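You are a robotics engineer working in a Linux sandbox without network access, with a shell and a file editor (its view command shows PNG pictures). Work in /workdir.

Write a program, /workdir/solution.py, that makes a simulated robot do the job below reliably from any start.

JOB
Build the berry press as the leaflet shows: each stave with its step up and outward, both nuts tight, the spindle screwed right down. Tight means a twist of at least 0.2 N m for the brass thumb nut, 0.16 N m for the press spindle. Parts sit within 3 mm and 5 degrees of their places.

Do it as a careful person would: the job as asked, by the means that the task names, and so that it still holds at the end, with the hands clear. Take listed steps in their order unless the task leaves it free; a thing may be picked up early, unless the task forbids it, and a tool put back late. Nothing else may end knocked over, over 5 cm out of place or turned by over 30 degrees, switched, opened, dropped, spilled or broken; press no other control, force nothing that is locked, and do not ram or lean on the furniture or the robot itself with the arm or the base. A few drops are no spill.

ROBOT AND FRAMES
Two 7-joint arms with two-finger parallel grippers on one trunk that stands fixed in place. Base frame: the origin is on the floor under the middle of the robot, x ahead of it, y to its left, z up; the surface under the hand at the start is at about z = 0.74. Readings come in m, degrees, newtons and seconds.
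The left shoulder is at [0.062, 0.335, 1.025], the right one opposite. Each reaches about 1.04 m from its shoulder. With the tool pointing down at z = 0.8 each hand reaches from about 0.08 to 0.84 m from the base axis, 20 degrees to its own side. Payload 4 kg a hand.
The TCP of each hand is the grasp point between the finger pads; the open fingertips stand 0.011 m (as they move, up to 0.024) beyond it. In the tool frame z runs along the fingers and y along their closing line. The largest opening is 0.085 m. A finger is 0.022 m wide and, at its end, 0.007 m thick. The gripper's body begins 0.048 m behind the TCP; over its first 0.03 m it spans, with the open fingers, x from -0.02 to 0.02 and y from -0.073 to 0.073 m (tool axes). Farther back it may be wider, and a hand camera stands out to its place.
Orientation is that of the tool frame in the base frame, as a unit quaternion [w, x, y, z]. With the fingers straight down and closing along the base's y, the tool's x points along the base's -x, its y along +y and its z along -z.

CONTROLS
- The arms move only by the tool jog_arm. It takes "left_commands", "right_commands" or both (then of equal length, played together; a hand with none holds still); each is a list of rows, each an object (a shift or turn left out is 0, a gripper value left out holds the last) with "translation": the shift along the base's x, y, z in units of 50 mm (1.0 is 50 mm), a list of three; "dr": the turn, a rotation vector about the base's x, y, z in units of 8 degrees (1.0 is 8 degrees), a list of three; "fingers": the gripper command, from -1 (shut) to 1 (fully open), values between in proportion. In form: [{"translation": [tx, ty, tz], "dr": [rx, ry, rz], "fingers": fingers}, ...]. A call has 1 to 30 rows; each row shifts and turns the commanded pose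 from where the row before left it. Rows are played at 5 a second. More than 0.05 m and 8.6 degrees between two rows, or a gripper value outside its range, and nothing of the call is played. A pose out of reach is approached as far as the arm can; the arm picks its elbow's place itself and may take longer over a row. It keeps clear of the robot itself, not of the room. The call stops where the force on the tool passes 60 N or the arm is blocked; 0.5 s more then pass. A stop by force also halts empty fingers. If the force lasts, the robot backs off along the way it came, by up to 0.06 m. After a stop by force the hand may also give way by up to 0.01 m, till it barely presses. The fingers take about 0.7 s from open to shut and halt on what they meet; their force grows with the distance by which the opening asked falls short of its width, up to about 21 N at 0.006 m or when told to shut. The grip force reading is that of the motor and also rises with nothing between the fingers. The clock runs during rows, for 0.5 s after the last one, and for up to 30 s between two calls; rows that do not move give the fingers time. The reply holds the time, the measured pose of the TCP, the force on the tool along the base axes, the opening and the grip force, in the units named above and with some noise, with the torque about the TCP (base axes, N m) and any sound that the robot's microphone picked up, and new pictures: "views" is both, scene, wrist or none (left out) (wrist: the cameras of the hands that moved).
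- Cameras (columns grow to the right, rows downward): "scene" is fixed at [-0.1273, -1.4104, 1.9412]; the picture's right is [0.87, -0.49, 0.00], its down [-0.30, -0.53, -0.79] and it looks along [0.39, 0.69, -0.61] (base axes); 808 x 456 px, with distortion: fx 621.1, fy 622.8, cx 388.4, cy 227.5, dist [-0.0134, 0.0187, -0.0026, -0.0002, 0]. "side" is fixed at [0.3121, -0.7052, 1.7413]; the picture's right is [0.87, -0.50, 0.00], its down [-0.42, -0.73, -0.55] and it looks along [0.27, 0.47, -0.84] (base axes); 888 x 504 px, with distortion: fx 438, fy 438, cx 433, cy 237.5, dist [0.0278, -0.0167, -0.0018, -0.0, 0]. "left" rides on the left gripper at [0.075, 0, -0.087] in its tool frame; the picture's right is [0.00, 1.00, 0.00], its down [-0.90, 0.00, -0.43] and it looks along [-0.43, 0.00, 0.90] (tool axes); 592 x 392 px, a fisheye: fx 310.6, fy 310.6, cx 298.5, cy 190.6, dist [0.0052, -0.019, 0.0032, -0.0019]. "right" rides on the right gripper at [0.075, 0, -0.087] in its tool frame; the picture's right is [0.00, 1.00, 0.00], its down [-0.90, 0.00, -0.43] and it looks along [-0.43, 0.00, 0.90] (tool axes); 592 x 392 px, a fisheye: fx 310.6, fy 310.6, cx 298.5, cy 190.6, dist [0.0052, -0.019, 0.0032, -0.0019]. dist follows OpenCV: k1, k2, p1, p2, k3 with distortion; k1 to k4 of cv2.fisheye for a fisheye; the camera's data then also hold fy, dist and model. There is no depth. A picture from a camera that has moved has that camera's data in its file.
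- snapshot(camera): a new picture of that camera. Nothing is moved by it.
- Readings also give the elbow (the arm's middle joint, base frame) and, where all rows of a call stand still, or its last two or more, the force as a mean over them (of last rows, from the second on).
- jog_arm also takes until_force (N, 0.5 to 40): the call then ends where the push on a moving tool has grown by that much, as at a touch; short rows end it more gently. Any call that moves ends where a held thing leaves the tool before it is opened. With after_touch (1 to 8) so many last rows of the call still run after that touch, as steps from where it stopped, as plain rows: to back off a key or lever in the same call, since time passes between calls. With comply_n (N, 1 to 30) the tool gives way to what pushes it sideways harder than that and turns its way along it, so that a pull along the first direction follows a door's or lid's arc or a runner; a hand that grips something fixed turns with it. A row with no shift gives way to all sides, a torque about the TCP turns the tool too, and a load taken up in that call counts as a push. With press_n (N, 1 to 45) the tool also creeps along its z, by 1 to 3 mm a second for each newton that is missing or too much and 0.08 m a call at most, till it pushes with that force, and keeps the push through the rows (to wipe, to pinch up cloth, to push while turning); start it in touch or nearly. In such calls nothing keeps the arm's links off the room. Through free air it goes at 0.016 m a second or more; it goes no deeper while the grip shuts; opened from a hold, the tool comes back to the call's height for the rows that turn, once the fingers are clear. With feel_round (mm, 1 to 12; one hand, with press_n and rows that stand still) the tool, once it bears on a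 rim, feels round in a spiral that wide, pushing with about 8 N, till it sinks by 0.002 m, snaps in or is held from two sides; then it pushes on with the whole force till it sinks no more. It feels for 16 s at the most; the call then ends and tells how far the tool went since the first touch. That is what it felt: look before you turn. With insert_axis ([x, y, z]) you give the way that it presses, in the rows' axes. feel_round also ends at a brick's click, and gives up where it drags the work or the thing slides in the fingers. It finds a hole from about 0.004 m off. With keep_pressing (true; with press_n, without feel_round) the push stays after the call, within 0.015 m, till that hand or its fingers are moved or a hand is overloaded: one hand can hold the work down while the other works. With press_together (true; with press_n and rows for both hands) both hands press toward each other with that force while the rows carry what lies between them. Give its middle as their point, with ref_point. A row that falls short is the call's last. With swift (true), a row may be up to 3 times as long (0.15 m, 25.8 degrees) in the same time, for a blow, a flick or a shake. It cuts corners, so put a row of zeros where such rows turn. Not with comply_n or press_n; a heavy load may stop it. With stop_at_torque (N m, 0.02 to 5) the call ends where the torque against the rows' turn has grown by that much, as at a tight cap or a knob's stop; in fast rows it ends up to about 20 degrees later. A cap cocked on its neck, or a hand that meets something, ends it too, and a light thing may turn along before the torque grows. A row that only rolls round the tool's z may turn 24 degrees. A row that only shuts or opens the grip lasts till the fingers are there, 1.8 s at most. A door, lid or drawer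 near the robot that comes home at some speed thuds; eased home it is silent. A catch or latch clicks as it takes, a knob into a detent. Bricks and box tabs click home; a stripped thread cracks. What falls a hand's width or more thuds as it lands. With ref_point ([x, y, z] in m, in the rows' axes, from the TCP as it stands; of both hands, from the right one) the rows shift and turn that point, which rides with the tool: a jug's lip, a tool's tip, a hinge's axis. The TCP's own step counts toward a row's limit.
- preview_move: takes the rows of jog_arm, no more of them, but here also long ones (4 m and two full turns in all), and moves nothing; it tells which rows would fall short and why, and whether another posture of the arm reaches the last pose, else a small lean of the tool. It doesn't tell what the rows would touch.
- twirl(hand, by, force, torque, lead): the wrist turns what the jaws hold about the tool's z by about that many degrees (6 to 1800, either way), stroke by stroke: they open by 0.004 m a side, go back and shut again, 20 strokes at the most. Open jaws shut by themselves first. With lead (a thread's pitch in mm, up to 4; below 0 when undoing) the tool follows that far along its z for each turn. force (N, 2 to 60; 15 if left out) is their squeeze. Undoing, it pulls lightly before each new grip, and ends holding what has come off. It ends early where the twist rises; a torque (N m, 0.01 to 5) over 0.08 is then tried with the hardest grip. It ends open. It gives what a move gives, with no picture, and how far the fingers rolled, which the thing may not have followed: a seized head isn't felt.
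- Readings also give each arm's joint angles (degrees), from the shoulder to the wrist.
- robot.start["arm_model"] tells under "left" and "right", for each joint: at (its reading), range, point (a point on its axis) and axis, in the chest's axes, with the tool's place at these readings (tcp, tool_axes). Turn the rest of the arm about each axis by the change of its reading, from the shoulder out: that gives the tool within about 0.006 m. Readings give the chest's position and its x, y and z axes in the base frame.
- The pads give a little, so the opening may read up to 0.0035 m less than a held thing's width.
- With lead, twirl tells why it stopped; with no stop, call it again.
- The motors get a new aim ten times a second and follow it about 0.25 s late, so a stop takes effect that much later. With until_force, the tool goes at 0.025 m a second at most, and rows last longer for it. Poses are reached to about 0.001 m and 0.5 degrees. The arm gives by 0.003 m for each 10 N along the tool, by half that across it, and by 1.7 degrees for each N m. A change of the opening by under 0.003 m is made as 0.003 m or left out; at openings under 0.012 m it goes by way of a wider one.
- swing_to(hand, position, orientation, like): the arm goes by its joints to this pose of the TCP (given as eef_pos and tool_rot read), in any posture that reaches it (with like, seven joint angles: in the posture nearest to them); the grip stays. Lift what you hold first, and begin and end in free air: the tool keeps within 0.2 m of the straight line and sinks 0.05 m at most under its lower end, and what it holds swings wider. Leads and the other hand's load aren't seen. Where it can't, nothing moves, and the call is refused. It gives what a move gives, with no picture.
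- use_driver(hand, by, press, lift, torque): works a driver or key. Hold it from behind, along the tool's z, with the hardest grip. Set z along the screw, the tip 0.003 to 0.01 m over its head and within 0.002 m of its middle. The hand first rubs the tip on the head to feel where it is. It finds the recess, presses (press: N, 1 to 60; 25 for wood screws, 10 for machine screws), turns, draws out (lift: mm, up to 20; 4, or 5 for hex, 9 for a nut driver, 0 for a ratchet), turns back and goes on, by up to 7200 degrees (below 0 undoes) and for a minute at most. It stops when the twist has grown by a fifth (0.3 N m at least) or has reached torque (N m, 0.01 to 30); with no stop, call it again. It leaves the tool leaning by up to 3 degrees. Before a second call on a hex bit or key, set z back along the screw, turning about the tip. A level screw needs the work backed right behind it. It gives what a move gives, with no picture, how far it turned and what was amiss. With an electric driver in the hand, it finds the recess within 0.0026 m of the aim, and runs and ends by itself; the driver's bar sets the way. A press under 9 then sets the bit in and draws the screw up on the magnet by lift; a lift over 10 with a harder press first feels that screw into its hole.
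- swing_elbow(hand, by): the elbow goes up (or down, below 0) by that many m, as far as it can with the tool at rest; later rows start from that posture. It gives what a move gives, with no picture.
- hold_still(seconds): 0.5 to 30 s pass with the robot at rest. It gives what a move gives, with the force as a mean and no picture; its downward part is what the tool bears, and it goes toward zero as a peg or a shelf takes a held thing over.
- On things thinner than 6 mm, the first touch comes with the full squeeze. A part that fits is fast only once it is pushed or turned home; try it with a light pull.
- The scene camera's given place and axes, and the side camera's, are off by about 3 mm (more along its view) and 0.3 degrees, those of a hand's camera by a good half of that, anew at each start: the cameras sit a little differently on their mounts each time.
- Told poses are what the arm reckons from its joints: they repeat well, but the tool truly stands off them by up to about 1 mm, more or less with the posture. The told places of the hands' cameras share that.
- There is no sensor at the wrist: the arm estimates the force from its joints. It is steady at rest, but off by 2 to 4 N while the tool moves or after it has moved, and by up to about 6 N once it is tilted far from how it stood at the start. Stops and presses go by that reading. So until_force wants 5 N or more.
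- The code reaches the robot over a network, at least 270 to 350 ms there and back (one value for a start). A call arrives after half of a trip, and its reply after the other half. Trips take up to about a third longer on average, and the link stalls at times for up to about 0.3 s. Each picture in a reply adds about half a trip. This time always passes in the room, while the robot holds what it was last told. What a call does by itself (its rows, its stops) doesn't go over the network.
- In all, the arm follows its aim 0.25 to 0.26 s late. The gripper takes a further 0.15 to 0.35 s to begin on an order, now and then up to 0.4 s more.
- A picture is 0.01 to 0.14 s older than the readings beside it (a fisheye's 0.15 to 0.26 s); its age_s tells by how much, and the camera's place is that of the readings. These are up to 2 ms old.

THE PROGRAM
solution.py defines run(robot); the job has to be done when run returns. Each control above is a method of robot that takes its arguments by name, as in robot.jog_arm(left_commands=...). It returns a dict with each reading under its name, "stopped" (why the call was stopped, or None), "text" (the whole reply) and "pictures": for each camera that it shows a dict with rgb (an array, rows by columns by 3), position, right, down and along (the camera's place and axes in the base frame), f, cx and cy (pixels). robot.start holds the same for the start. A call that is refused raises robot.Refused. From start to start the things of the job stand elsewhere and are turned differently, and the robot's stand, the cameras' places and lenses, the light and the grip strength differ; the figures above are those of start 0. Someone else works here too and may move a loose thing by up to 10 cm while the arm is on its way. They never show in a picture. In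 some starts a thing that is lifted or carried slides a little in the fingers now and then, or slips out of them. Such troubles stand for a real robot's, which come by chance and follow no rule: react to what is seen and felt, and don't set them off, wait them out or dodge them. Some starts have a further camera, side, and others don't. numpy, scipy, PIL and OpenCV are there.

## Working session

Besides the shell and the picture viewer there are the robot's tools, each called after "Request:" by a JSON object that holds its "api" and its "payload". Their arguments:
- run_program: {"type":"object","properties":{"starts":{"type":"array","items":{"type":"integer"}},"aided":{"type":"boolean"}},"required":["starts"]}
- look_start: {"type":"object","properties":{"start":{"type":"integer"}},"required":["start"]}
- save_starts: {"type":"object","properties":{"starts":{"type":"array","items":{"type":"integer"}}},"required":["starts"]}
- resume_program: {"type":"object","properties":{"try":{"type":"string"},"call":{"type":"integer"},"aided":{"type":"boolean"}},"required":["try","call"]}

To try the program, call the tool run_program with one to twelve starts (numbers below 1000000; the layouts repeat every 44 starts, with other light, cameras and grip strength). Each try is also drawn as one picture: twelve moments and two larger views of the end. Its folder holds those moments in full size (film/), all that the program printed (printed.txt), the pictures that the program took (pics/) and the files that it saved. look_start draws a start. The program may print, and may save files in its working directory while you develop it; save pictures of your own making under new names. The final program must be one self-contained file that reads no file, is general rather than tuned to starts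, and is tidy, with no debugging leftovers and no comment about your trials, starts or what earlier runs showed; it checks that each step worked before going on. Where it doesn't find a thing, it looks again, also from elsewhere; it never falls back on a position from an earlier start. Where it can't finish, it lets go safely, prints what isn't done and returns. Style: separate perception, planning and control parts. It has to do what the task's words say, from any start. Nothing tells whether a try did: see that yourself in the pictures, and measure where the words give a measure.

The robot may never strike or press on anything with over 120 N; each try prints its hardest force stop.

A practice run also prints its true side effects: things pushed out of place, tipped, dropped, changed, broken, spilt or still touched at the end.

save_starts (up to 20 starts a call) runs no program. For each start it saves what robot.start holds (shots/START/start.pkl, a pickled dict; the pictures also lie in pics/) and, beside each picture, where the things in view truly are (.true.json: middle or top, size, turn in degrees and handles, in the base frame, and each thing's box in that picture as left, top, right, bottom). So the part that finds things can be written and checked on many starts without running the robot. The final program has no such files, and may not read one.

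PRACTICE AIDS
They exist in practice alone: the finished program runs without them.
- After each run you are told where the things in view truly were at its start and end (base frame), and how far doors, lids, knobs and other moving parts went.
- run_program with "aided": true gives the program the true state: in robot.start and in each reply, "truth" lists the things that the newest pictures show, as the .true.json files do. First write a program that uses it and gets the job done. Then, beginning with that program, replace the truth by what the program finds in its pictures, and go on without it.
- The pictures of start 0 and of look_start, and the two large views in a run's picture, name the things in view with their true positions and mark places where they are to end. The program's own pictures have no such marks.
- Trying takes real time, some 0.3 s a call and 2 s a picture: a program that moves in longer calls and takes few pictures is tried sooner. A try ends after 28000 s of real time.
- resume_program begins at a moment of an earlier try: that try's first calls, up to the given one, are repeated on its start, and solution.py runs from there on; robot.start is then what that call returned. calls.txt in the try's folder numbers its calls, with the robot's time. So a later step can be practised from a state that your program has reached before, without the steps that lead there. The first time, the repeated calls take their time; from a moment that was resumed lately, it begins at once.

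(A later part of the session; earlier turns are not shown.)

```bash
cd /workdir; cat src/g_skills.py
```

```text
PARK = {"left": tool_pose((0.24, 0.5, 1.08), 45), "right": tool_pose((0.24, -0.5, 1.08), -45)}
HOVER = 0.05
SEARCH = np.vstack([[(0, 0, 0)] * 2, ring(1, 0, 4), ring(1.5, 0, 4, 45), ring(2.2, 0, 8)])


class Worker:
    """The two hands' skills: getting about, looking, taking, seating and letting go."""

    def __init__(self, robot):
        self.link = Link(robot)
        self.hands = {side: Hand(self.link, side) for side in SHOULDER}
        self.scene = Scene()
        self.surveys, self.tried_grips = 0, []

    # ---- Getting about

    def partner(self, hand):
        return self.hands["left" if hand.side == "right" else "right"]

    def surroundings(self, hand):
        other = self.partner(hand)
        return np.vstack([self.scene.obstacles(), other.body.at(other.pose).surface(0.012)])

    def travel(self, hand, target):
        """Takes a hand along a free way. A twisted arm is first set right where it parks."""
        if hand.twisted and not hand.load and target is not PARK[hand.side]:
            self.park(hand)
        plan = load_route if hand.load else route
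        hand.move(*plan(hand.side, hand.aim, target, hand.body, self.surroundings(hand)))

    def adjust(self, hand, opening):
        """Opens or shuts the empty fingers, higher up if they would meet something here."""
        swept = joined(*(gripper(np.eye(4), width) for width in np.linspace(hand.opening, opening, 5)))
        points = self.surroundings(hand)
        rise = next((z for z in steps(0, 0.2, 0.02) if clearance(swept, raised(hand.aim, z), points) > 0.004), 0)
        if rise:
            self.travel(hand, eased(hand.side, raised(hand.aim, rise)))
        hand.set_opening(opening)

    def park(self, hand):
        if gap(hand.aim, PARK[hand.side]) > 0.02:
            self.travel(hand, PARK[hand.side])
        strayed = wrap(np.subtract(hand.reading("joint angles"), easy_joints(hand.side, hand.aim)))
        if hand.twisted or np.abs(strayed).max() > 50:
            hand.swing(PARK[hand.side])

    def use(self, side):
        """This hand, with the other one out of its way."""
        hand = self.hands[side]
        self.park(self.partner(hand))
        return hand

    def swing_clear(self, hand):
        """Parks a hand without a planned way: straight up, then by its joints."""
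        hand.aim = hand.pose
        rise = max(0.0, PARK[hand.side][2, 3] - hand.aim[2, 3])
        hand.go(within_reach(hand.side, raised(hand.aim, rise)), pace=STEADY)
        hand.swing(PARK[hand.side])

    def withdraw(self, hand):
        """Lifts a hand out of wherever it was stopped, and puts away what it still holds."""
        points = self.scene.obstacles()
        hand.aim = hand.pose
        rise = next((z for z in steps(0, 0.24, 0.02) if clearance(hand.body, raised(hand.aim, z), points) > 0.025), 0.1)
        stuck = hand.touch(rise * UP, 14, SLOW)
        hand.aim = hand.pose
        if hand.empty:
            hand.load = None
        if hand.load and stuck:
            self.let_go(hand, draw=HOVER)
        elif hand.load:
            self.put_away(hand)
        try:
            self.park(hand)
        except Trouble:
            self.swing_clear(hand)

    def clear_hands(self):
        """Leaves both hands empty and parked."""
        for hand in sorted(self.hands.values(), key=lambda hand: hand.load is not None):
            self.withdraw(hand)

    # ---- Looking

    def survey(self):
        """Looks over the whole table with both hands, each time from other places."""
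        views = []
        for side in SHOULDER:
            hand = self.use(side)
            hand.set_opening(MAX_OPENING)
            for pose in lookouts(side, self.surveys):
                if clearance(hand.body, pose, self.scene.obstacles()) > 0.021:
                    self.travel(hand, pose)
                    views.append(hand.look())
        self.surveys += 1
        self.scene.update(Survey(views))
        for name in LOOSE:
            if self.surveys > 1 and name not in self.scene.things and kind_of(name) in COLOURS:
                self.track_down(name, views)

    def track_down(self, name, views):
        """Searches for a part that has fallen, with close views of where it seems to be or else of the press."""
        looked = []
        while True:
            others = self.scene.others(name)
            found = Hunt(views, kind_of(name), others, self.scene.table).find() if views else self.scene[name]
            self.scene.things.pop(name, None)
            if found is not None:
                self.scene.things[name] = found
            point = apply(self.scene["base"].pose, (0, 0, 0.05)) if found is None else middle_of(found)
            if len(looked) == 3 or any(np.linalg.norm(point - other) < 0.05 for other in looked):
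                return
            looked.append(point)
            views = views + self.look_about(point)

    def look_about(self, point):
        """Close views of a point from both sides and from beyond."""
        hand = self.use(min(SHOULDER, key=lambda side: gap(frame(SHOULDER[side]), frame(point))))
        views = []
        for offset in ((0, 0.11, 0), (0.08, 0, 0), (0, -0.11, 0)):
            with contextlib.suppress(NoWay):
                views += self.look_round(hand, apply(frame(point, azimuth(hand.side, point)), offset), 0.22, (0,))
        return views

    def look_round(self, hand, point, distance=0.25, turns=(-45, 45)):
        """Views of a point with the empty hand turned these ways."""
        self.adjust(hand, MAX_OPENING)
        views = []
        for turn in turns:
            self.travel(hand, choose_viewpoint(hand.side, point, turn, distance, hand.body, self.surroundings(hand)))
            views.append(hand.look())
        return views

    def calibrate(self, hand):
        """Finds how the hand's camera sits on its mount, from the holes of the empty pan."""
        pan = self.scene["pan"]
        views = self.look_round(hand, apply(pan.pose, (0, 0, PAN_PLATE)), turns=(-85, 0, 85))
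        hand.mount, pan.pose = calibrate_mount(views, pan, self.scene.others("pan"))

    def measure(self, name, views):
        """Corrects a thing's pose in the scene from close views."""
        held = [hand.carried for hand in self.hands.values() if hand.load]
        fit = locate(self.scene[name], views, self.scene.others(name) + held)
        if not fit.good(0.4):
            raise Trouble(f"the {name} is not seen where it was")
        self.scene.put(name, fit.pose)

    def measure_load(self, hand, views):
        """Corrects how the load sits in the fingers; the first view is the hand's own."""
        if hand.empty:
            raise Trouble(f"the {hand.load_name} has slipped out of the fingers")
        tool = views[0].tool
        fit = locate_held(hand.load.at(tool @ hand.load.pose), views, self.scene.others())
        if fit.count >= 12 and fit.support < 0.25:
            raise Trouble(f"the {hand.load_name} is not seen in the fingers")
        if fit.good(0.4):
            hand.load.pose = inverse(tool) @ fit.pose
        if gap(hand.load.pose, inverse(hand.grip.pose)) > 0.02:
            raise Trouble(f"the {hand.load_name} has slid far in the fingers")

    # ---- Taking and letting go

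    def reach_for(self, hand, name, grip, look=True):
        """Brings the open fingers round a thing, as a rule after a close look at it."""
        thing = self.scene[name]
        self.adjust(hand, grip.opening)
        self.travel(hand, within_reach(hand.side, backed(thing.pose @ grip.pose, HOVER)))
        if look:
            self.measure(name, [hand.look()])
        pose = thing.pose @ grip.pose
        near = backed(pose, 0.022)
        hand.move(near)
        hand.settle(near)
        if hand.touch(0.022 * pose[:3, 2], 10, SLOW) and (place_of(pose) - place_of(hand.pose)) @ pose[:3, 2] > 0.003:
            hand.move(backed(hand.aim, HOVER), pace=STEADY)
            raise Trouble(f"the fingers met something on the way to the {name}")

    def close_on(self, hand, name, grip):
        hand.set_opening(0)
        if not hand.spans(grip.width):
            hand.set_opening(grip.opening)
            hand.move(backed(hand.aim, HOVER), pace=STEADY)
            raise Trouble(f"the fingers did not get hold of the {name}")
        thing, self.scene.handled = self.scene.things.pop(name), name
        miss = inverse(hand.pose) @ thing.pose @ grip.pose
        held = frame((miss[0, 3], 0, miss[2, 3])) @ inverse(grip.pose)
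        hand.load, hand.load_name, hand.grip = thing.at(held), name, grip

    def take(self, hand, name, grip):
        """Grips a thing, lifts it, sees how it sits in the fingers, and puts it back if it sits badly.
        If this is not the first try, a mishap even before the grip calls for a close search."""
        thing, in_rack = self.scene[name], name in self.scene.riders("rack")
        if self.tried_grips:
            self.scene.handled = name
        self.tried_grips.append((hand.side, thing.pose @ grip.pose))
        self.reach_for(hand, name, grip)
        self.close_on(hand, name, grip)
        hand.move(raised(hand.aim, 0.03), pace=0.01)
        try:
            if not in_rack:
                self.measure_load(hand, [hand.look()])
        except Trouble:
            if not hand.empty:
                hand.touch(-0.03 * UP, pace=SLOW)
                self.let_go(hand, thing.pose, HOVER)
            raise

    def let_go(self, hand, pose=None, draw=0.035):
        """Opens and draws back. The scene gets the load at `pose`, else where the hand had it."""
        thing = hand.carried if pose is None else hand.load.at(pose)
        self.scene.things[hand.load_name], hand.load = thing, None
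        hand.set_opening(hand.grip.loose)
        if draw:
            hand.move(backed(hand.aim, draw), pace=0.01)

    def set_down(self, hand, spot):
        """Puts the load on the table at this pose."""
        self.travel(hand, raised(hand.pose_for(spot), 0.035))
        self.measure_load(hand, [hand.look()])
        hand.move(raised(hand.pose_for(spot), 0.015), pace=STEADY)
        hand.touch(-0.025 * UP, pace=SLOW)
        self.let_go(hand, spot, HOVER)

    def set_aside(self, name, kept_clear=np.zeros((0, 3))):
        """Moves a part to a handy, free place on the table, and stands it up if it lies."""
        for _ in range(3):
            plan = plan_move(self.scene[name], self.scene.obstacles(name), kept_clear, self.scene.table,
                             self.tried_grips)
            if plan:
                break
            self.drag_clear(name)
        else:
            raise Trouble(f"no hand can move the {name}")
        side, grip, spot = plan
        hand, usual = self.use(side), tilt_of(REST_POSES[kind_of(name)][0])
        upset = any(abs(tilt_of(pose) - usual) > 5 for pose in (self.scene[name].pose, spot))
        self.take(hand, name, grip)
        self.set_down(hand, spot)
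        if upset:
            self.track_down(name, [])
        else:
            self.scene.handled = None

    def drag_clear(self, name):
        """Draws a part that cannot be gripped where it lies toward more room, with the shut fingers pressed on it."""
        side, pose, shift = plan_drag(self.scene[name], self.scene.obstacles(name), self.scene.table)
        hand = self.use(side)
        self.adjust(hand, 0)
        self.travel(hand, backed(pose, 0.03))
        if hand.touch(0.045 * pose[:3, 2], 6, SLOW):
            hand.go(shifted(hand.aim, shift), pace=0.004, press_n=6)
            self.scene.put(name, shifted(self.scene[name].pose, shift))
        hand.move(backed(hand.aim, HOVER), pace=0.01)
        self.scene.handled = name
        self.track_down(name, [])

    def slide(self, hand, name, grip, goal):
        """Grips a part and slides it the little way to its goal."""
        self.reach_for(hand, name, grip, look=False)
        hand.set_opening(0)
        if hand.spans(grip.width):
            target = raised(goal @ grip.pose, hand.pose[2, 3] - (goal @ grip.pose)[2, 3])
            hand.go(goal @ inverse(self.scene[name].pose) @ hand.aim, pace=CREEP)
            hand.settle(target, place_of(inverse(grip.pose)), span=SLOT_RADIUS * (name == "pan"))
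            self.scene.put(name, goal)
        hand.set_opening(grip.opening)
        hand.move(backed(hand.aim, HOVER), pace=0.01)

    def put_away(self, hand):
        """Sets the load down on a free place by feel, however it may sit in the fingers by now."""
        spot = plan_put_away(hand.side, hand.load, hand.grip, self.scene.obstacles(), self.scene.table)
        self.travel(hand, within_reach(hand.side, raised(hand.pose_for(spot), 0.12)))
        with contextlib.suppress(Trouble):
            self.measure_load(hand, [hand.look()])
        hand.go(raised(hand.pose_for(spot), 0.06), pace=SLOW, until_force=8)
        hand.touch(-0.07 * UP, pace=SLOW)
        self.let_go(hand, spot, HOVER)

    def seat(self, hand, line_up, entry, enough, step=0.001):
        """Lowers the load into a close fit, trying round about where it catches.

        `line_up()` looks and gives the load's goal. It can first catch at the height `entry`
        over that goal, and is taken to be in once it is less than `enough` over it.
        """
        for attempt, offset in enumerate(SEARCH):
            if attempt in (0, 1, 6, 10):
                goal = line_up()
            hover = raised(hand.pose_for(shifted(goal, offset * step)), entry + 0.003)
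            hand.move(raised(hover, 0.003), hover, pace=0.01)
            hand.settle(hover, place_of(hand.load.pose))
            hand.touch(-(entry + 0.003 - enough + 0.004) * UP)
            if hand.carried.pose[2, 3] - goal[2, 3] < enough:
                return goal
            hand.move(raised(hand.aim, hover[2, 3] + 0.003 - hand.aim[2, 3]), pace=SLOW)
        raise Trouble(f"the {hand.load_name} does not go into its place")

    def bottom_out(self, hand, goal, slack=0.003):
        """Lowers the seated load till it rests, which has to be within `slack` of its goal."""
        for push in range(8):
            before = hand.carried.pose[2, 3] - goal[2, 3]
            hand.touch(-(before + 0.006) * UP, min(8 + 2.5 * push, 14), CREEP if push else SLOW)
            over = hand.carried.pose[2, 3] - goal[2, 3]
            if over < 0.003 or (push >= 2 and before - over < 0.001):
                break
        if over > slack:
            self.measure_load(hand, [hand.look()])
        if hand.carried.pose[2, 3] - goal[2, 3] > slack:
            raise Trouble(f"the {hand.load_name} does not go all the way down")

    def rub_on(self, hand, point):
        """Presses lightly on a point with the shut fingers and moves them in small circles."""
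        self.adjust(hand, 0)
        above = backed(tool_pose(point, azimuth(hand.side, point)), fingertip(0) + 0.025)
        self.travel(hand, above)
        if hand.touch(-0.03 * UP, 10, SLOW):
            circles = (*ring(0.002, 0, 8), *ring(0.003, 0, 8), (0, 0, 0))
            hand.follow([shifted(hand.aim, offset) for offset in circles], press_n=7)
        hand.move(above, pace=STEADY)

    # ---- Both hands together

    def carry(self, grips, poses, **options):
        """Both hands take the base through these poses. Gives the reason if they stopped early."""
        for first in range(0, len(poses), MAX_ROWS):
            plans = {side: rows_along(self.hands[side].aim, [pose @ grip for pose in poses[first:first + MAX_ROWS]])
                     for side, grip in grips.items()}
            commands = {f"{side}_commands": plans[side][0] for side in plans}
            stopped = self.link.call("jog_arm", **commands, **options)["stopped"]
            for side, hand in self.hands.items():
                hand.aim = hand.pose if stopped else plans[side][1]
            if stopped:
                return stopped
        return None

    def set_both(self, opening):
        self.link.call("jog_arm", **{f"{side}_commands": [finger_row(opening)] for side in SHOULDER})

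    def carry_base(self, site):
        """Lifts the base by its two rods and sets it down at the site."""
        base = self.scene["base"]
        grips = plan_carry(base, site, self.scene.obstacles("base"))
        self.use("left")
        for side, grip in grips.items():
            self.reach_for(self.hands[side], "base", grip, look=side == "left")
        start = base.pose
        holds = {side: inverse(start) @ hand.aim for side, hand in self.hands.items()}
        count = max(2, math.ceil(gap(start, site) / 0.008), math.ceil(abs(wrap(yaw_of(site) - yaw_of(start))) / 3))
        way = ([raised(start, z) for z in steps(0, CARRY_HEIGHT, 0.006)]
               + [raised(blend(start, site, share), CARRY_HEIGHT) for share in np.linspace(0, 1, count + 1)]
               + [raised(site, z) for z in steps(0.012, CARRY_HEIGHT, 0.006)[::-1]])
        self.set_both(0)
        stopped = "did not get hold of its rods"
        if all(hand.spans(0.008) for hand in self.hands.values()):
            stopped = self.carry(holds, way)
            now = self.hands["left"].aim @ inverse(holds["left"])
            self.carry(holds, [raised(now, -z) for z in steps(0, now[2, 3] - TABLE_Z + 0.003, 0.002)], until_force=10)
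        now = self.hands["left"].pose @ inverse(holds["left"])
        self.scene.put("base", frame((*now[:2, 3], TABLE_Z), yaw_of(now)))
        self.set_both(grips["left"].opening)
        for hand in self.hands.values():
            hand.move(backed(hand.aim, 0.06), pace=STEADY)
        self.clear_hands()
        if stopped:
            raise Trouble(f"the hands with the base {stopped}")
```

```bash
cd /workdir; cat > dev/undef.py <<'E'
import symtable,builtins
src=open('/workdir/solution.py').read(); top=symtable.symtable(src,'s','exec')
known={s.get_name() for s in top.get_symbols() if s.is_assigned() or s.is_imported() or s.is_namespace()}|set(dir(builtins))
def walk(t):
    for s in t.get_symbols():
        if s.is_global() and s.is_referenced() and s.get_name() not in known: print('undefined',s.get_name(),'in',t.get_name())
    for c in t.get_children(): walk(c)
walk(top); print('checked')
E
python3 dev/undef.py; diff <(cat /tmp/src_prewrap/e_planning.py) src/e_planning.py | grep '^>' | cut -c1-130; cd dev; timeout 500 python3 plan.py 2>&1 | tail -5; cd ..; ./mk.sh
```

```text
checked
>     poses = [within_reach(side, tool_pose(place_of(pose), yaw, lean + share * (outward - lean)))
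>              for share in (0, 0.3, 0.6, 1)]
>     stations = [at_height(body, pose, SKIM)
>                 for a, b in zip(stops, stops[1:]) for pose in (a, *line_between(side, a, b, 0.02))]
>     runs = itertools.groupby(stations, lambda pose: strain(side, pose) < 1 and clearance(body, pose, points) > 0.03)
>     for free, run in runs:
>     return [tool_pose((x - back * (x > 0.4), sign * (y + aside), 1.07), sign * yaw, leaning(0, lean))
>             for x, y, lean in LOOKOUTS]
>     choices = itertools.product(range(-75, 76, 25), (35, 45, 55), (0, -60, 60, -90, 90), (0.2, 0.25))
>     for aside, lean, turn, distance in choices:
>         pads = [(np.abs(x) < 0.0105) & (np.abs(y - side * self.width / 2) < 0.0005) for side in (-1, 1)]
>         return min((fingertip(self.width) - z[on_pad]).max(initial=0) for on_pad in pads)
>         return [Grip(0.0445 * heading(a) + 0.008 * UP, 0, a + turn, 0, 0.012, 0.012)
>                 for a in range(0, 360, 36) for turn in (-90, 90)]
>         return [Grip((0, 0, POST_HEIGHT - 0.025), 0.01, yaw, lean, 0.03, 0.016)
>                 for yaw in ALL_ROUND for lean in (0, 20)]
>         return [(frame(HOOP_MIDDLE * heading(a) + 0.011 * UP, a + turn), 0.0085, HOOP_WALL)
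>                 for a in ALL_ROUND for turn in (-90, 90)]
>         way_down = (raised(pose, by) for by in (0, 0.04, 0.09))
>         if math.isfinite(costs[index]) and all(has_room(station, grip.loose, points) for station in way_down):
>     """How a part is best set down: the usual way, else halfway there, else upside down. Each as a list of poses."""
>         shadow = thing.at(frame(yaw=yaw) @ rests[0]).surface(0.02)[:, :2]
>         footprint = places[:, None] + np.unique(shadow.round(3), axis=0)
>         passing = min(board.at(blend(base.pose, site, share)).distance(points).min()
>                       for share in (0.1, 0.2, 0.35, 0.5, 0.7, 0.85))
>         end = board.at(site).distance(points).min()
>         if end < (0.035 if tall else 0.025) or (tall and passing < min(0.015, start - 0.002)):
>         total = cost + sum({"pan": 1.0, "block": math.inf, "rack": math.inf, "leaflet": math.inf}.get(name, 0.3)
>                            for name in names)
30 site 0.51 -0.04 turn 0 | beam>l lean0/lean0 (0.60 0.47) | carry lean30 lean0 | pan:r | stav:r(0.6,0.0) | stav:r(0.6,0.0) | stav:r(0.6,0.0) | stav:r(0.8,0.0) | stave 10>r lean15/lean15 (0.52 -0.56) | hoop:l | stam:l | post:r | post:l | beam:l | nut 1>r lean15/lean15 (0.58 -0.27) | nut :r | nut :r | spindle>r lean3/lean3 (0.50 -0.35) | spin:r 14s
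1 site 0.45 0.00 turn 0 | beam>l lean0/lean0 (0.49 0.53) | nut 2>r lean0/lean0 (0.45 -0.21) | carry lean0 lean0 | pan:r | hoop:l | stam:l | post:l | post:l | beam:l | nut :r | nut :r | spindle>r lean3/lean3 (0.47 -0.52) | spin:r 11s
2 site 0.45 0.04 turn 15 | beam>r lean0/lean0 (0.54 -0.52) | carry lean0 lean0 | pan:l | hoop:l | stam:l | post:l | post:l | beam:r | nut :r | nut :r | spin:r(0.1,0.7) 6s
4 site 0.44 -0.08 turn 30 | beam>l lean0/lean0 (0.49 0.47) | carry lean30 lean15 | pan:r | hoop:l | stam:l | post:r | post:l | beam:l | nut :r | nut :r | spin:r(0.4,0.8) 8s
6 site 0.46 0.00 turn 0 | beam>l lean0/lean0 (0.56 0.49) | carry lean0 lean0 | pan:l | hoop:l | stam:l | post:l | post:l | beam:l | nut :r | nut :r | spindle>r lean3/lean3 (0.47 -0.54) | spin:r 8s
```

Request:
{"api": "run_program", "payload": {"starts": [151,152,153,154,155,156,157,158,159,160,161,162], "aided": true}}

```text
start 151: the program ran to its end; ended at 2333 s after 981 calls; force stops 0; side effects: none; picture: runs/076_start151/film.png
truly, at the start (base frame, m): press base middle [0.656, -0.017, 0.836], turned -89.0 degrees; juice pan middle [0.67, 0.219, 0.755], turned -95.0 degrees; basket stave middle [0.691, -0.206, 0.792], turned -107.0 degrees; basket stave middle [0.679, -0.246, 0.792], turned -107.0 degrees; basket stave middle [0.667, -0.286, 0.792], turned -107.0 degrees; basket stave middle [0.655, -0.326, 0.792], turned -107.0 degrees; basket stave middle [0.643, -0.366, 0.792], turned -107.0 degrees; basket stave middle [0.741, -0.221, 0.792], turned -107.0 degrees; basket stave middle [0.729, -0.261, 0.792], turned -107.0 degrees; basket stave middle [0.717, -0.301, 0.792], turned -107.0 degrees; basket stave middle [0.704, -0.341, 0.792], turned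 -107.0 degrees; basket stave middle [0.692, -0.381, 0.792], turned -107.0 degrees; green hoop middle [0.591, 0.374, 0.748], turned -15.0 degrees; press stamp middle [0.442, 0.303, 0.788], turned 75.0 degrees; press post middle [0.477, 0.14, 0.802], turned -161.0 degrees; press post middle [0.472, 0.423, 0.802], turned 123.0 degrees
truly, at the end (base frame, m): press base middle [0.482, 0.001, 0.836], turned -89.0 degrees; juice pan middle [0.465, 0.001, 0.783], turned -89.0 degrees; basket stave middle [0.467, 0.043, 0.819], turned -161.0 degrees; basket stave middle [0.516, 0.027, 0.819], turned 127.0 degrees; basket stave middle [0.525, 0.002, 0.819], turned 91.0 degrees; basket stave middle [0.517, -0.024, 0.819], turned 55.0 degrees; basket stave middle [0.496, -0.04, 0.819], turned 19.0 degrees; basket stave middle [0.469, -0.041, 0.819], turned -18.0 degrees; basket stave middle [0.447, -0.026, 0.819], turned -53.0 degrees; basket stave middle [0.437, 0.0, 0.819], turned -89.0 degrees; basket stave middle [0.445, 0.026, 0.819], turned -125.0 degrees; basket stave middle [0.494, 0.043, 0.819], turned 163.0 degrees; green hoop middle [0.481, 0.001, 0.855], turned -42.0 degrees; press stamp middle [0.482, 0.001, 0.838], turned 46.0 degrees; press post middle [0.48, 0.101, 0.83], turned -161.0 degrees; press post middle [0.483, -0.099, 0.83], turned 98.0 degrees
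The press is built.

start 152: the program ran to its end; ended at 2762 s after 1169 calls; force stops 0; side effects: none; picture: runs/076_start152/film.png
truly, at the start (base frame, m): press base middle [0.657, -0.047, 0.836], turned -91.0 degrees; juice pan middle [0.696, 0.168, 0.755], turned -86.0 degrees; basket stave middle [0.641, -0.22, 0.792], turned -93.0 degrees; basket stave middle [0.638, -0.262, 0.792], turned -93.0 degrees; basket stave middle [0.636, -0.304, 0.792], turned -93.0 degrees; basket stave middle [0.634, -0.346, 0.792], turned -93.0 degrees; basket stave middle [0.632, -0.388, 0.792], turned -93.0 degrees; basket stave middle [0.692, -0.223, 0.792], turned -93.0 degrees; basket stave middle [0.69, -0.265, 0.792], turned -93.0 degrees; basket stave middle [0.688, -0.307, 0.792], turned -93.0 degrees; basket stave middle [0.686, -0.349, 0.792], turned -93.0 degrees; basket stave middle [0.684, -0.391, 0.792], turned -93.0 degrees; green hoop middle [0.567, 0.388, 0.748], turned -133.0 degrees; press stamp middle [0.549, 0.188, 0.788], turned -109.0 degrees; press post middle [0.804, 0.047, 0.802], turned 97.0 degrees; press post middle [0.451, 0.271, 0.802], turned 124.0 degrees
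truly, at the end (base frame, m): press base middle [0.481, -0.021, 0.836], turned -91.0 degrees; juice pan middle [0.465, -0.02, 0.783], turned -91.0 degrees; basket stave middle [0.496, 0.021, 0.819], turned 161.0 degrees; basket stave middle [0.517, 0.005, 0.819], turned 126.0 degrees; basket stave middle [0.525, -0.021, 0.819], turned 89.0 degrees; basket stave middle [0.494, -0.062, 0.819], turned 17.0 degrees; basket stave middle [0.516, -0.046, 0.819], turned 53.0 degrees; basket stave middle [0.467, -0.062, 0.819], turned -20.0 degrees; basket stave middle [0.445, -0.045, 0.819], turned -55.0 degrees; basket stave middle [0.437, -0.019, 0.819], turned -92.0 degrees; basket stave middle [0.469, 0.022, 0.819], turned -164.0 degrees; basket stave middle [0.446, 0.007, 0.819], turned -128.0 degrees; green hoop middle [0.481, -0.021, 0.855], turned -162.0 degrees; press stamp middle [0.481, -0.021, 0.838], turned -112.0 degrees; press post middle [0.484, 0.079, 0.83], turned 93.0 degrees; press post middle [0.478, -0.121, 0.83], turned 35.0 degrees
Trouble: the pan is not seen where it was.
Trouble: the right hand falls short of its aim.
Trouble: the right hand falls short of its aim.
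Trouble: the right hand falls short of its aim.
Trouble: the right hand falls short of its aim.
The press is built.

start 153: the program ran to its end; ended at 2301 s after 934 calls; force stops 0; side effects: none; picture: runs/076_start153/film.png
truly, at the start (base frame, m): press base middle [0.592, -0.104, 0.836], turned -92.0 degrees; juice pan middle [0.474, 0.114, 0.755], turned -96.0 degrees; basket stave middle [0.56, -0.332, 0.792], turned -90.0 degrees; basket stave middle [0.56, -0.374, 0.792], turned -90.0 degrees; basket stave middle [0.56, -0.416, 0.792], turned -90.0 degrees; basket stave middle [0.56, -0.458, 0.792], turned -90.0 degrees; basket stave middle [0.561, -0.5, 0.792], turned -90.0 degrees; basket stave middle [0.612, -0.332, 0.792], turned -90.0 degrees; basket stave middle [0.612, -0.374, 0.792], turned -90.0 degrees; basket stave middle [0.612, -0.416, 0.792], turned -90.0 degrees; basket stave middle [0.612, -0.458, 0.792], turned -90.0 degrees; basket stave middle [0.613, -0.5, 0.792], turned -90.0 degrees; green hoop middle [0.646, 0.273, 0.748], turned 83.0 degrees; press stamp middle [0.44, 0.358, 0.788], turned 177.0 degrees; press post middle [0.328, 0.036, 0.802], turned 24.0 degrees; press post middle [0.411, -0.031, 0.802], turned 71.0 degrees
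truly, at the end (base frame, m): press base middle [0.48, 0.0, 0.836], turned -92.0 degrees; juice pan middle [0.464, 0.0, 0.783], turned -92.0 degrees; basket stave middle [0.492, -0.043, 0.819], turned 15.0 degrees; basket stave middle [0.514, -0.028, 0.819], turned 52.0 degrees; basket stave middle [0.524, -0.003, 0.819], turned 88.0 degrees; basket stave middle [0.517, 0.023, 0.819], turned 124.0 degrees; basket stave middle [0.495, 0.041, 0.819], turned 160.0 degrees; basket stave middle [0.468, 0.042, 0.819], turned -164.0 degrees; basket stave middle [0.446, 0.027, 0.819], turned -128.0 degrees; basket stave middle [0.436, 0.001, 0.819], turned -92.0 degrees; basket stave middle [0.444, -0.025, 0.819], turned -56.0 degrees; basket stave middle [0.464, -0.042, 0.819], turned -20.0 degrees; green hoop middle [0.479, 0.0, 0.855], turned 47.0 degrees; press stamp middle [0.479, 0.001, 0.838], turned 161.0 degrees; press post middle [0.484, 0.1, 0.83], turned 53.0 degrees; press post middle [0.475, -0.1, 0.83], turned 73.0 degrees
Trouble: the left hand stopped in row 3 (left hand): the held thing left the tool; the commanded pose is now the measured one.
The press is built.

start 154: the program ran to its end; ended at 2441 s after 1036 calls; force stops 0; side effects: none; picture: runs/076_start154/film.png
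truly, at the start (base frame, m): press base middle [0.729, -0.16, 0.836], turned 83.0 degrees; juice pan middle [0.664, 0.117, 0.755], turned -88.0 degrees; basket stave middle [0.74, -0.368, 0.792], turned -110.0 degrees; basket stave middle [0.726, -0.407, 0.792], turned -110.0 degrees; basket stave middle [0.712, -0.447, 0.792], turned -110.0 degrees; basket stave middle [0.698, -0.487, 0.792], turned -110.0 degrees; basket stave middle [0.684, -0.526, 0.792], turned -110.0 degrees; basket stave middle [0.789, -0.386, 0.792], turned -110.0 degrees; basket stave middle [0.775, -0.425, 0.792], turned -110.0 degrees; basket stave middle [0.761, -0.465, 0.792], turned -110.0 degrees; basket stave middle [0.747, -0.504, 0.792], turned -110.0 degrees; basket stave middle [0.733, -0.544, 0.792], turned -110.0 degrees; green hoop middle [0.799, 0.299, 0.748], turned 124.0 degrees; press stamp middle [0.562, 0.283, 0.788], turned 40.0 degrees; press post middle [0.589, 0.003, 0.802], turned 50.0 degrees; press post middle [0.518, 0.107, 0.802], turned 54.0 degrees
truly, at the end (base frame, m): press base middle [0.54, 0.021, 0.836], turned 98.0 degrees; juice pan middle [0.556, 0.023, 0.783], turned 99.0 degrees; basket stave middle [0.534, -0.023, 0.819], turned -9.0 degrees; basket stave middle [0.509, -0.01, 0.819], turned -44.0 degrees; basket stave middle [0.497, 0.014, 0.819], turned -81.0 degrees; basket stave middle [0.501, 0.04, 0.819], turned -116.0 degrees; basket stave middle [0.52, 0.06, 0.819], turned -153.0 degrees; basket stave middle [0.547, 0.064, 0.819], turned 171.0 degrees; basket stave middle [0.571, 0.052, 0.819], turned 135.0 degrees; basket stave middle [0.584, 0.028, 0.819], turned 100.0 degrees; basket stave middle [0.58, 0.002, 0.819], turned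 63.0 degrees; basket stave middle [0.561, -0.018, 0.819], turned 29.0 degrees; green hoop middle [0.54, 0.022, 0.855], turned 161.0 degrees; press stamp middle [0.54, 0.021, 0.838], turned 16.0 degrees; press post middle [0.554, -0.078, 0.83], turned 16.0 degrees; press post middle [0.526, 0.12, 0.83], turned 45.0 degrees
The press is built.

start 155: the program ran to its end; ended at 2173 s after 921 calls; force stops 0; side effects: none; picture: runs/076_start155/film.png
truly, at the start (base frame, m): press base middle [0.538, 0.042, 0.836], turned -92.0 degrees; juice pan middle [0.538, 0.284, 0.755], turned -82.0 degrees; basket stave middle [0.49, -0.188, 0.792], turned -75.0 degrees; basket stave middle [0.501, -0.228, 0.792], turned -75.0 degrees; basket stave middle [0.512, -0.269, 0.792], turned -75.0 degrees; basket stave middle [0.523, -0.309, 0.792], turned -75.0 degrees; basket stave middle [0.534, -0.35, 0.792], turned -75.0 degrees; basket stave middle [0.54, -0.174, 0.792], turned -75.0 degrees; basket stave middle [0.551, -0.215, 0.792], turned -75.0 degrees; basket stave middle [0.562, -0.255, 0.792], turned -75.0 degrees; basket stave middle [0.573, -0.296, 0.792], turned -75.0 degrees; basket stave middle [0.584, -0.336, 0.792], turned -75.0 degrees; green hoop middle [0.45, 0.453, 0.748], turned 134.0 degrees; press stamp middle [0.313, 0.339, 0.788], turned -70.0 degrees; press post middle [0.387, 0.222, 0.802], turned 151.0 degrees; press post middle [0.599, 0.408, 0.802], turned 81.0 degrees
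truly, at the end (base frame, m): press base middle [0.458, 0.0, 0.836], turned -91.0 degrees; juice pan middle [0.443, 0.0, 0.783], turned -92.0 degrees; basket stave middle [0.494, -0.027, 0.819], turned 52.0 degrees; basket stave middle [0.471, -0.043, 0.819], turned 17.0 degrees; basket stave middle [0.503, -0.002, 0.819], turned 88.0 degrees; basket stave middle [0.495, 0.024, 0.819], turned 124.0 degrees; basket stave middle [0.474, 0.04, 0.819], turned 160.0 degrees; basket stave middle [0.424, 0.027, 0.819], turned -128.0 degrees; basket stave middle [0.447, 0.042, 0.819], turned -164.0 degrees; basket stave middle [0.415, 0.001, 0.819], turned -92.0 degrees; basket stave middle [0.422, -0.025, 0.819], turned -56.0 degrees; basket stave middle [0.444, -0.042, 0.819], turned -20.0 degrees; green hoop middle [0.458, 0.0, 0.855], turned 75.0 degrees; press stamp middle [0.458, 0.0, 0.838], turned -103.0 degrees; press post middle [0.456, -0.099, 0.83], turned 114.0 degrees; press post middle [0.461, 0.1, 0.83], turned 51.0 degrees
Trouble: the fingers met something on the way to the spindle.
The press is built.

start 156: the program ran to its end; ended at 2605 s after 1106 calls; force stops 0; side effects: none; picture: runs/076_start156/film.png
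truly, at the start (base frame, m): press base middle [0.564, -0.161, 0.836], turned 5.0 degrees; juice pan middle [0.612, 0.088, 0.755], turned -94.0 degrees; basket stave middle [0.637, -0.306, 0.792], turned -84.0 degrees; basket stave middle [0.641, -0.347, 0.792], turned -84.0 degrees; basket stave middle [0.646, -0.389, 0.792], turned -84.0 degrees; basket stave middle [0.65, -0.431, 0.792], turned -84.0 degrees; basket stave middle [0.654, -0.473, 0.792], turned -84.0 degrees; basket stave middle [0.689, -0.301, 0.792], turned -84.0 degrees; basket stave middle [0.693, -0.342, 0.792], turned -84.0 degrees; basket stave middle [0.697, -0.384, 0.792], turned -84.0 degrees; basket stave middle [0.702, -0.426, 0.792], turned -84.0 degrees; basket stave middle [0.706, -0.468, 0.792], turned -84.0 degrees; green hoop middle [0.72, 0.29, 0.748], turned 165.0 degrees; press stamp middle [0.422, 0.032, 0.788], turned 48.0 degrees; press post middle [0.486, 0.271, 0.802], turned 96.0 degrees; press post middle [0.375, 0.24, 0.802], turned 52.0 degrees
truly, at the end (base frame, m): press base middle [0.47, -0.088, 0.836], turned 54.0 degrees; juice pan middle [0.483, -0.097, 0.783], turned 55.0 degrees; basket stave middle [0.483, -0.046, 0.819], turned 163.0 degrees; basket stave middle [0.457, -0.046, 0.819], turned -161.0 degrees; basket stave middle [0.434, -0.062, 0.819], turned -125.0 degrees; basket stave middle [0.426, -0.088, 0.819], turned -89.0 degrees; basket stave middle [0.435, -0.114, 0.819], turned -54.0 degrees; basket stave middle [0.457, -0.13, 0.819], turned -18.0 degrees; basket stave middle [0.484, -0.129, 0.819], turned 18.0 degrees; basket stave middle [0.506, -0.113, 0.819], turned 55.0 degrees; basket stave middle [0.514, -0.087, 0.819], turned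 91.0 degrees; basket stave middle [0.505, -0.061, 0.819], turned 127.0 degrees; green hoop middle [0.471, -0.087, 0.855], turned 103.0 degrees; press stamp middle [0.471, -0.088, 0.838], turned 45.0 degrees; press post middle [0.411, -0.169, 0.83], turned -2.0 degrees; press post middle [0.529, -0.007, 0.83], turned 48.0 degrees
Trouble: the left hand stopped in row 5 (left hand): the held thing left the tool; the commanded pose is now the measured one.
Trouble: the beam is not seen where it was.
Trouble: the beam does not go all the way down.
The press is built.

start 157: the program ran to its end; ended at 2220 s after 925 calls; force stops 0; side effects: none; picture: runs/076_start157/film.png
truly, at the start (base frame, m): press base middle [0.628, -0.157, 0.836], turned -84.0 degrees; juice pan middle [0.617, 0.068, 0.755], turned -85.0 degrees; basket stave middle [0.669, -0.383, 0.792], turned -104.0 degrees; basket stave middle [0.658, -0.424, 0.792], turned -104.0 degrees; basket stave middle [0.648, -0.464, 0.792], turned -104.0 degrees; basket stave middle [0.638, -0.505, 0.792], turned -104.0 degrees; basket stave middle [0.628, -0.546, 0.792], turned -104.0 degrees; basket stave middle [0.719, -0.395, 0.792], turned -104.0 degrees; basket stave middle [0.709, -0.436, 0.792], turned -104.0 degrees; basket stave middle [0.699, -0.477, 0.792], turned -104.0 degrees; basket stave middle [0.689, -0.518, 0.792], turned -104.0 degrees; basket stave middle [0.678, -0.558, 0.792], turned -104.0 degrees; green hoop middle [0.627, 0.256, 0.748], turned 173.0 degrees; press stamp middle [0.459, 0.098, 0.788], turned 87.0 degrees; press post middle [0.452, 0.197, 0.802], turned -165.0 degrees; press post middle [0.469, -0.13, 0.802], turned -162.0 degrees
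truly, at the end (base frame, m): press base middle [0.49, 0.02, 0.836], turned -84.0 degrees; juice pan middle [0.474, 0.018, 0.783], turned -83.0 degrees; basket stave middle [0.499, 0.063, 0.819], turned 169.0 degrees; basket stave middle [0.534, 0.026, 0.819], turned 97.0 degrees; basket stave middle [0.509, -0.019, 0.819], turned 25.0 degrees; basket stave middle [0.529, -0.001, 0.819], turned 61.0 degrees; basket stave middle [0.522, 0.05, 0.819], turned 133.0 degrees; basket stave middle [0.482, -0.023, 0.819], turned -11.0 degrees; basket stave middle [0.446, 0.015, 0.819], turned -83.0 degrees; basket stave middle [0.472, 0.06, 0.819], turned -155.0 degrees; basket stave middle [0.452, 0.042, 0.819], turned -119.0 degrees; basket stave middle [0.458, -0.009, 0.819], turned -47.0 degrees; green hoop middle [0.49, 0.021, 0.855], turned 152.0 degrees; press stamp middle [0.49, 0.021, 0.838], turned 95.0 degrees; press post middle [0.501, -0.079, 0.83], turned 171.0 degrees; press post middle [0.478, 0.12, 0.83], turned -137.0 degrees
The press is built.

start 158: the program ran to its end; ended at 2239 s after 913 calls; force stops 0; side effects: none; picture: runs/076_start158/film.png
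truly, at the start (base frame, m): press base middle [0.66, -0.013, 0.836], turned -100.0 degrees; juice pan middle [0.635, 0.255, 0.755], turned -87.0 degrees; basket stave middle [0.638, -0.257, 0.792], turned -89.0 degrees; basket stave middle [0.639, -0.299, 0.792], turned -89.0 degrees; basket stave middle [0.64, -0.341, 0.792], turned -89.0 degrees; basket stave middle [0.641, -0.383, 0.792], turned -89.0 degrees; basket stave middle [0.642, -0.425, 0.792], turned -89.0 degrees; basket stave middle [0.69, -0.255, 0.792], turned -89.0 degrees; basket stave middle [0.691, -0.297, 0.792], turned -89.0 degrees; basket stave middle [0.692, -0.339, 0.792], turned -89.0 degrees; basket stave middle [0.693, -0.381, 0.792], turned -89.0 degrees; basket stave middle [0.694, -0.423, 0.792], turned -89.0 degrees; green hoop middle [0.841, 0.355, 0.748], turned -153.0 degrees; press stamp middle [0.473, 0.233, 0.788], turned 3.0 degrees; press post middle [0.467, 0.47, 0.802], turned 139.0 degrees; press post middle [0.545, 0.372, 0.802], turned -78.0 degrees
truly, at the end (base frame, m): press base middle [0.488, -0.001, 0.836], turned -85.0 degrees; juice pan middle [0.473, -0.002, 0.783], turned -85.0 degrees; basket stave middle [0.533, 0.003, 0.819], turned 95.0 degrees; basket stave middle [0.506, -0.041, 0.819], turned 23.0 degrees; basket stave middle [0.527, -0.024, 0.819], turned 59.0 degrees; basket stave middle [0.522, 0.028, 0.819], turned 130.0 degrees; basket stave middle [0.499, 0.042, 0.819], turned 167.0 degrees; basket stave middle [0.445, -0.004, 0.819], turned -85.0 degrees; basket stave middle [0.472, 0.04, 0.819], turned -158.0 degrees; basket stave middle [0.451, 0.022, 0.819], turned -121.0 degrees; basket stave middle [0.456, -0.029, 0.819], turned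 -49.0 degrees; basket stave middle [0.479, -0.044, 0.819], turned -13.0 degrees; green hoop middle [0.489, -0.001, 0.855], turned -107.0 degrees; press stamp middle [0.489, 0.0, 0.838], turned 4.0 degrees; press post middle [0.496, -0.1, 0.83], turned 13.0 degrees; press post middle [0.48, 0.1, 0.83], turned -93.0 degrees
Trouble: the left hand stopped in row 5 (left hand): the held thing left the tool; the commanded pose is now the measured one.
Trouble: the right hand stopped in row 9 (right hand): the held thing left the tool; the commanded pose is now the measured one.
The press is built.

start 159: the program ran to its end; ended at 2159 s after 901 calls; force stops 0; side effects: none; picture: runs/076_start159/film.png
truly, at the start (base frame, m): press base middle [0.7, -0.124, 0.836], turned 93.0 degrees; juice pan middle [0.675, 0.122, 0.755], turned -93.0 degrees; basket stave middle [0.719, -0.328, 0.792], turned -117.0 degrees; basket stave middle [0.699, -0.366, 0.792], turned -117.0 degrees; basket stave middle [0.68, -0.403, 0.792], turned -117.0 degrees; basket stave middle [0.661, -0.44, 0.792], turned -117.0 degrees; basket stave middle [0.641, -0.478, 0.792], turned -117.0 degrees; basket stave middle [0.765, -0.352, 0.792], turned -117.0 degrees; basket stave middle [0.745, -0.39, 0.792], turned -117.0 degrees; basket stave middle [0.726, -0.427, 0.792], turned -117.0 degrees; basket stave middle [0.707, -0.464, 0.792], turned -117.0 degrees; basket stave middle [0.687, -0.502, 0.792], turned -117.0 degrees; green hoop middle [0.803, 0.332, 0.748], turned -55.0 degrees; press stamp middle [0.474, 0.233, 0.788], turned -94.0 degrees; press post middle [0.466, 0.052, 0.802], turned -30.0 degrees; press post middle [0.536, 0.379, 0.802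], turned -168.0 degrees
truly, at the end (base frame, m): press base middle [0.48, 0.001, 0.836], turned 93.0 degrees; juice pan middle [0.495, 0.002, 0.783], turned 92.0 degrees; basket stave middle [0.494, -0.04, 0.819], turned 20.0 degrees; basket stave middle [0.444, -0.026, 0.819], turned -52.0 degrees; basket stave middle [0.435, 0.0, 0.819], turned -88.0 degrees; basket stave middle [0.443, 0.026, 0.819], turned -123.0 degrees; basket stave middle [0.464, 0.042, 0.819], turned -160.0 degrees; basket stave middle [0.491, 0.043, 0.819], turned 164.0 degrees; basket stave middle [0.513, 0.029, 0.819], turned 128.0 degrees; basket stave middle [0.523, 0.003, 0.819], turned 92.0 degrees; basket stave middle [0.515, -0.023, 0.819], turned 56.0 degrees; basket stave middle [0.467, -0.041, 0.819], turned -16.0 degrees; green hoop middle [0.48, 0.002, 0.855], turned -172.0 degrees; press stamp middle [0.479, 0.001, 0.838], turned -126.0 degrees; press post middle [0.484, -0.099, 0.83], turned -60.0 degrees; press post middle [0.475, 0.101, 0.83], turned 175.0 degrees
The press is built.

start 160: the program ran to its end; ended at 2365 s after 1005 calls; force stops 0; side effects: none; picture: runs/076_start160/film.png
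truly, at the start (base frame, m): press base middle [0.56, 0.053, 0.836], turned -79.0 degrees; juice pan middle [0.556, 0.304, 0.755], turned 95.0 degrees; basket stave middle [0.591, -0.173, 0.792], turned -87.0 degrees; basket stave middle [0.594, -0.215, 0.792], turned -87.0 degrees; basket stave middle [0.596, -0.257, 0.792], turned -87.0 degrees; basket stave middle [0.599, -0.299, 0.792], turned -87.0 degrees; basket stave middle [0.601, -0.341, 0.792], turned -87.0 degrees; basket stave middle [0.643, -0.17, 0.792], turned -87.0 degrees; basket stave middle [0.646, -0.212, 0.792], turned -87.0 degrees; basket stave middle [0.648, -0.254, 0.792], turned -87.0 degrees; basket stave middle [0.651, -0.296, 0.792], turned -87.0 degrees; basket stave middle [0.653, -0.338, 0.792], turned -87.0 degrees; green hoop middle [0.518, 0.462, 0.748], turned -74.0 degrees; press stamp middle [0.364, 0.336, 0.788], turned -91.0 degrees; press post middle [0.619, 0.505, 0.802], turned 90.0 degrees; press post middle [0.429, 0.255, 0.802], turned -61.0 degrees
truly, at the end (base frame, m): press base middle [0.472, 0.021, 0.836], turned -79.0 degrees; juice pan middle [0.456, 0.019, 0.783], turned -79.0 degrees; basket stave middle [0.478, 0.065, 0.819], turned 173.0 degrees; basket stave middle [0.502, 0.053, 0.819], turned 137.0 degrees; basket stave middle [0.515, 0.029, 0.819], turned 101.0 degrees; basket stave middle [0.494, -0.017, 0.819], turned 29.0 degrees; basket stave middle [0.512, 0.002, 0.819], turned 65.0 degrees; basket stave middle [0.467, -0.022, 0.819], turned -7.0 degrees; basket stave middle [0.442, -0.01, 0.819], turned -42.0 degrees; basket stave middle [0.429, 0.014, 0.819], turned -79.0 degrees; basket stave middle [0.451, 0.06, 0.819], turned -151.0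 degrees; basket stave middle [0.432, 0.041, 0.819], turned -115.0 degrees; green hoop middle [0.472, 0.021, 0.855], turned -122.0 degrees; press stamp middle [0.472, 0.021, 0.838], turned -126.0 degrees; press post middle [0.453, 0.119, 0.83], turned 64.0 degrees; press post middle [0.492, -0.077, 0.83], turned -143.0 degrees
Trouble: the stamp has slipped out of the fingers.
The press is built.

start 161: the program ran to its end; ended at 2706 s after 1117 calls; force stops 0; side effects: none; picture: runs/076_start161/film.png
truly, at the start (base frame, m): press base middle [0.645, -0.038, 0.836], turned -104.0 degrees; juice pan middle [0.582, 0.222, 0.755], turned 116.0 degrees; basket stave middle [0.643, -0.291, 0.792], turned -91.0 degrees; basket stave middle [0.642, -0.333, 0.792], turned -91.0 degrees; basket stave middle [0.641, -0.375, 0.792], turned -91.0 degrees; basket stave middle [0.641, -0.417, 0.792], turned -91.0 degrees; basket stave middle [0.64, -0.459, 0.792], turned -91.0 degrees; basket stave middle [0.695, -0.292, 0.792], turned -91.0 degrees; basket stave middle [0.694, -0.334, 0.792], turned -91.0 degrees; basket stave middle [0.693, -0.376, 0.792], turned -91.0 degrees; basket stave middle [0.693, -0.418, 0.792], turned -91.0 degrees; basket stave middle [0.692, -0.46, 0.792], turned -91.0 degrees; green hoop middle [0.636, 0.388, 0.748], turned 178.0 degrees; press stamp middle [0.408, 0.105, 0.788], turned -152.0 degrees; press post middle [0.495, 0.358, 0.802], turned -106.0 degrees; press post middle [0.478, 0.453, 0.802], turned 142.0 degrees
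truly, at the end (base frame, m): press base middle [0.49, -0.053, 0.836], turned -123.0 degrees; juice pan middle [0.476, -0.044, 0.783], turned -124.0 degrees; basket stave middle [0.526, -0.077, 0.819], turned 56.0 degrees; basket stave middle [0.478, -0.095, 0.819], turned -16.0 degrees; basket stave middle [0.505, -0.094, 0.819], turned 21.0 degrees; basket stave middle [0.533, -0.051, 0.819], turned 92.0 degrees; basket stave middle [0.524, -0.025, 0.819], turned 128.0 degrees; basket stave middle [0.453, -0.029, 0.819], turned -124.0 degrees; basket stave middle [0.501, -0.011, 0.819], turned 165.0 degrees; basket stave middle [0.475, -0.012, 0.819], turned -160.0 degrees; basket stave middle [0.446, -0.055, 0.819], turned -88.0 degrees; basket stave middle [0.455, -0.08, 0.819], turned -52.0 degrees; green hoop middle [0.49, -0.054, 0.855], turned 146.0 degrees; press stamp middle [0.49, -0.053, 0.838], turned -155.0 degrees; press post middle [0.434, -0.137, 0.83], turned 168.0 degrees; press post middle [0.545, 0.03, 0.83], turned 79.0 degrees
Trouble: the hands with the base stopped in row 19 (right hand): the held thing left the tool; the commanded pose is now the measured one.
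Trouble: the pan is not seen where it was.
Trouble: the right hand stopped in row 3 (right hand): the held thing left the tool; the commanded pose is now the measured one.
Trouble: the right hand stopped in row 4 (right hand): the held thing left the tool; the commanded pose is now the measured one.
The press is built.

start 162: the program ran to its end; ended at 2161 s after 907 calls; force stops 0; side effects: none; picture: runs/076_start162/film.png
truly, at the start (base frame, m): press base middle [0.682, -0.121, 0.836], turned -110.0 degrees; juice pan middle [0.663, 0.122, 0.755], turned -87.0 degrees; basket stave middle [0.695, -0.34, 0.792], turned -93.0 degrees; basket stave middle [0.693, -0.382, 0.792], turned -93.0 degrees; basket stave middle [0.691, -0.424, 0.792], turned -93.0 degrees; basket stave middle [0.689, -0.466, 0.792], turned -93.0 degrees; basket stave middle [0.687, -0.507, 0.792], turned -93.0 degrees; basket stave middle [0.747, -0.342, 0.792], turned -93.0 degrees; basket stave middle [0.745, -0.384, 0.792], turned -93.0 degrees; basket stave middle [0.743, -0.426, 0.792], turned -93.0 degrees; basket stave middle [0.741, -0.468, 0.792], turned -93.0 degrees; basket stave middle [0.739, -0.51, 0.792], turned -93.0 degrees; green hoop middle [0.465, 0.374, 0.748], turned 170.0 degrees; press stamp middle [0.666, 0.279, 0.788], turned 71.0 degrees; press post middle [0.515, 0.194, 0.802], turned -102.0 degrees; press post middle [0.481, 0.264, 0.802], turned 12.0 degrees
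truly, at the end (base frame, m): press base middle [0.49, 0.0, 0.836], turned -81.0 degrees; juice pan middle [0.474, -0.003, 0.783], turned -81.0 degrees; basket stave middle [0.529, -0.02, 0.819], turned 63.0 degrees; basket stave middle [0.511, -0.039, 0.819], turned 27.0 degrees; basket stave middle [0.534, 0.006, 0.819], turned 99.0 degrees; basket stave middle [0.522, 0.03, 0.819], turned 135.0 degrees; basket stave middle [0.498, 0.043, 0.819], turned 171.0 degrees; basket stave middle [0.451, 0.02, 0.819], turned -117.0 degrees; basket stave middle [0.471, 0.039, 0.819], turned -153.0 degrees; basket stave middle [0.447, -0.007, 0.819], turned -81.0 degrees; basket stave middle [0.459, -0.032, 0.819], turned -45.0 degrees; basket stave middle [0.483, -0.044, 0.819], turned -9.0 degrees; green hoop middle [0.491, 0.0, 0.855], turned 147.0 degrees; press stamp middle [0.491, 0.0, 0.838], turned 19.0 degrees; press post middle [0.474, 0.098, 0.83], turned -88.0 degrees; press post middle [0.506, -0.099, 0.83], turned -42.0 degrees
The press is built.
```

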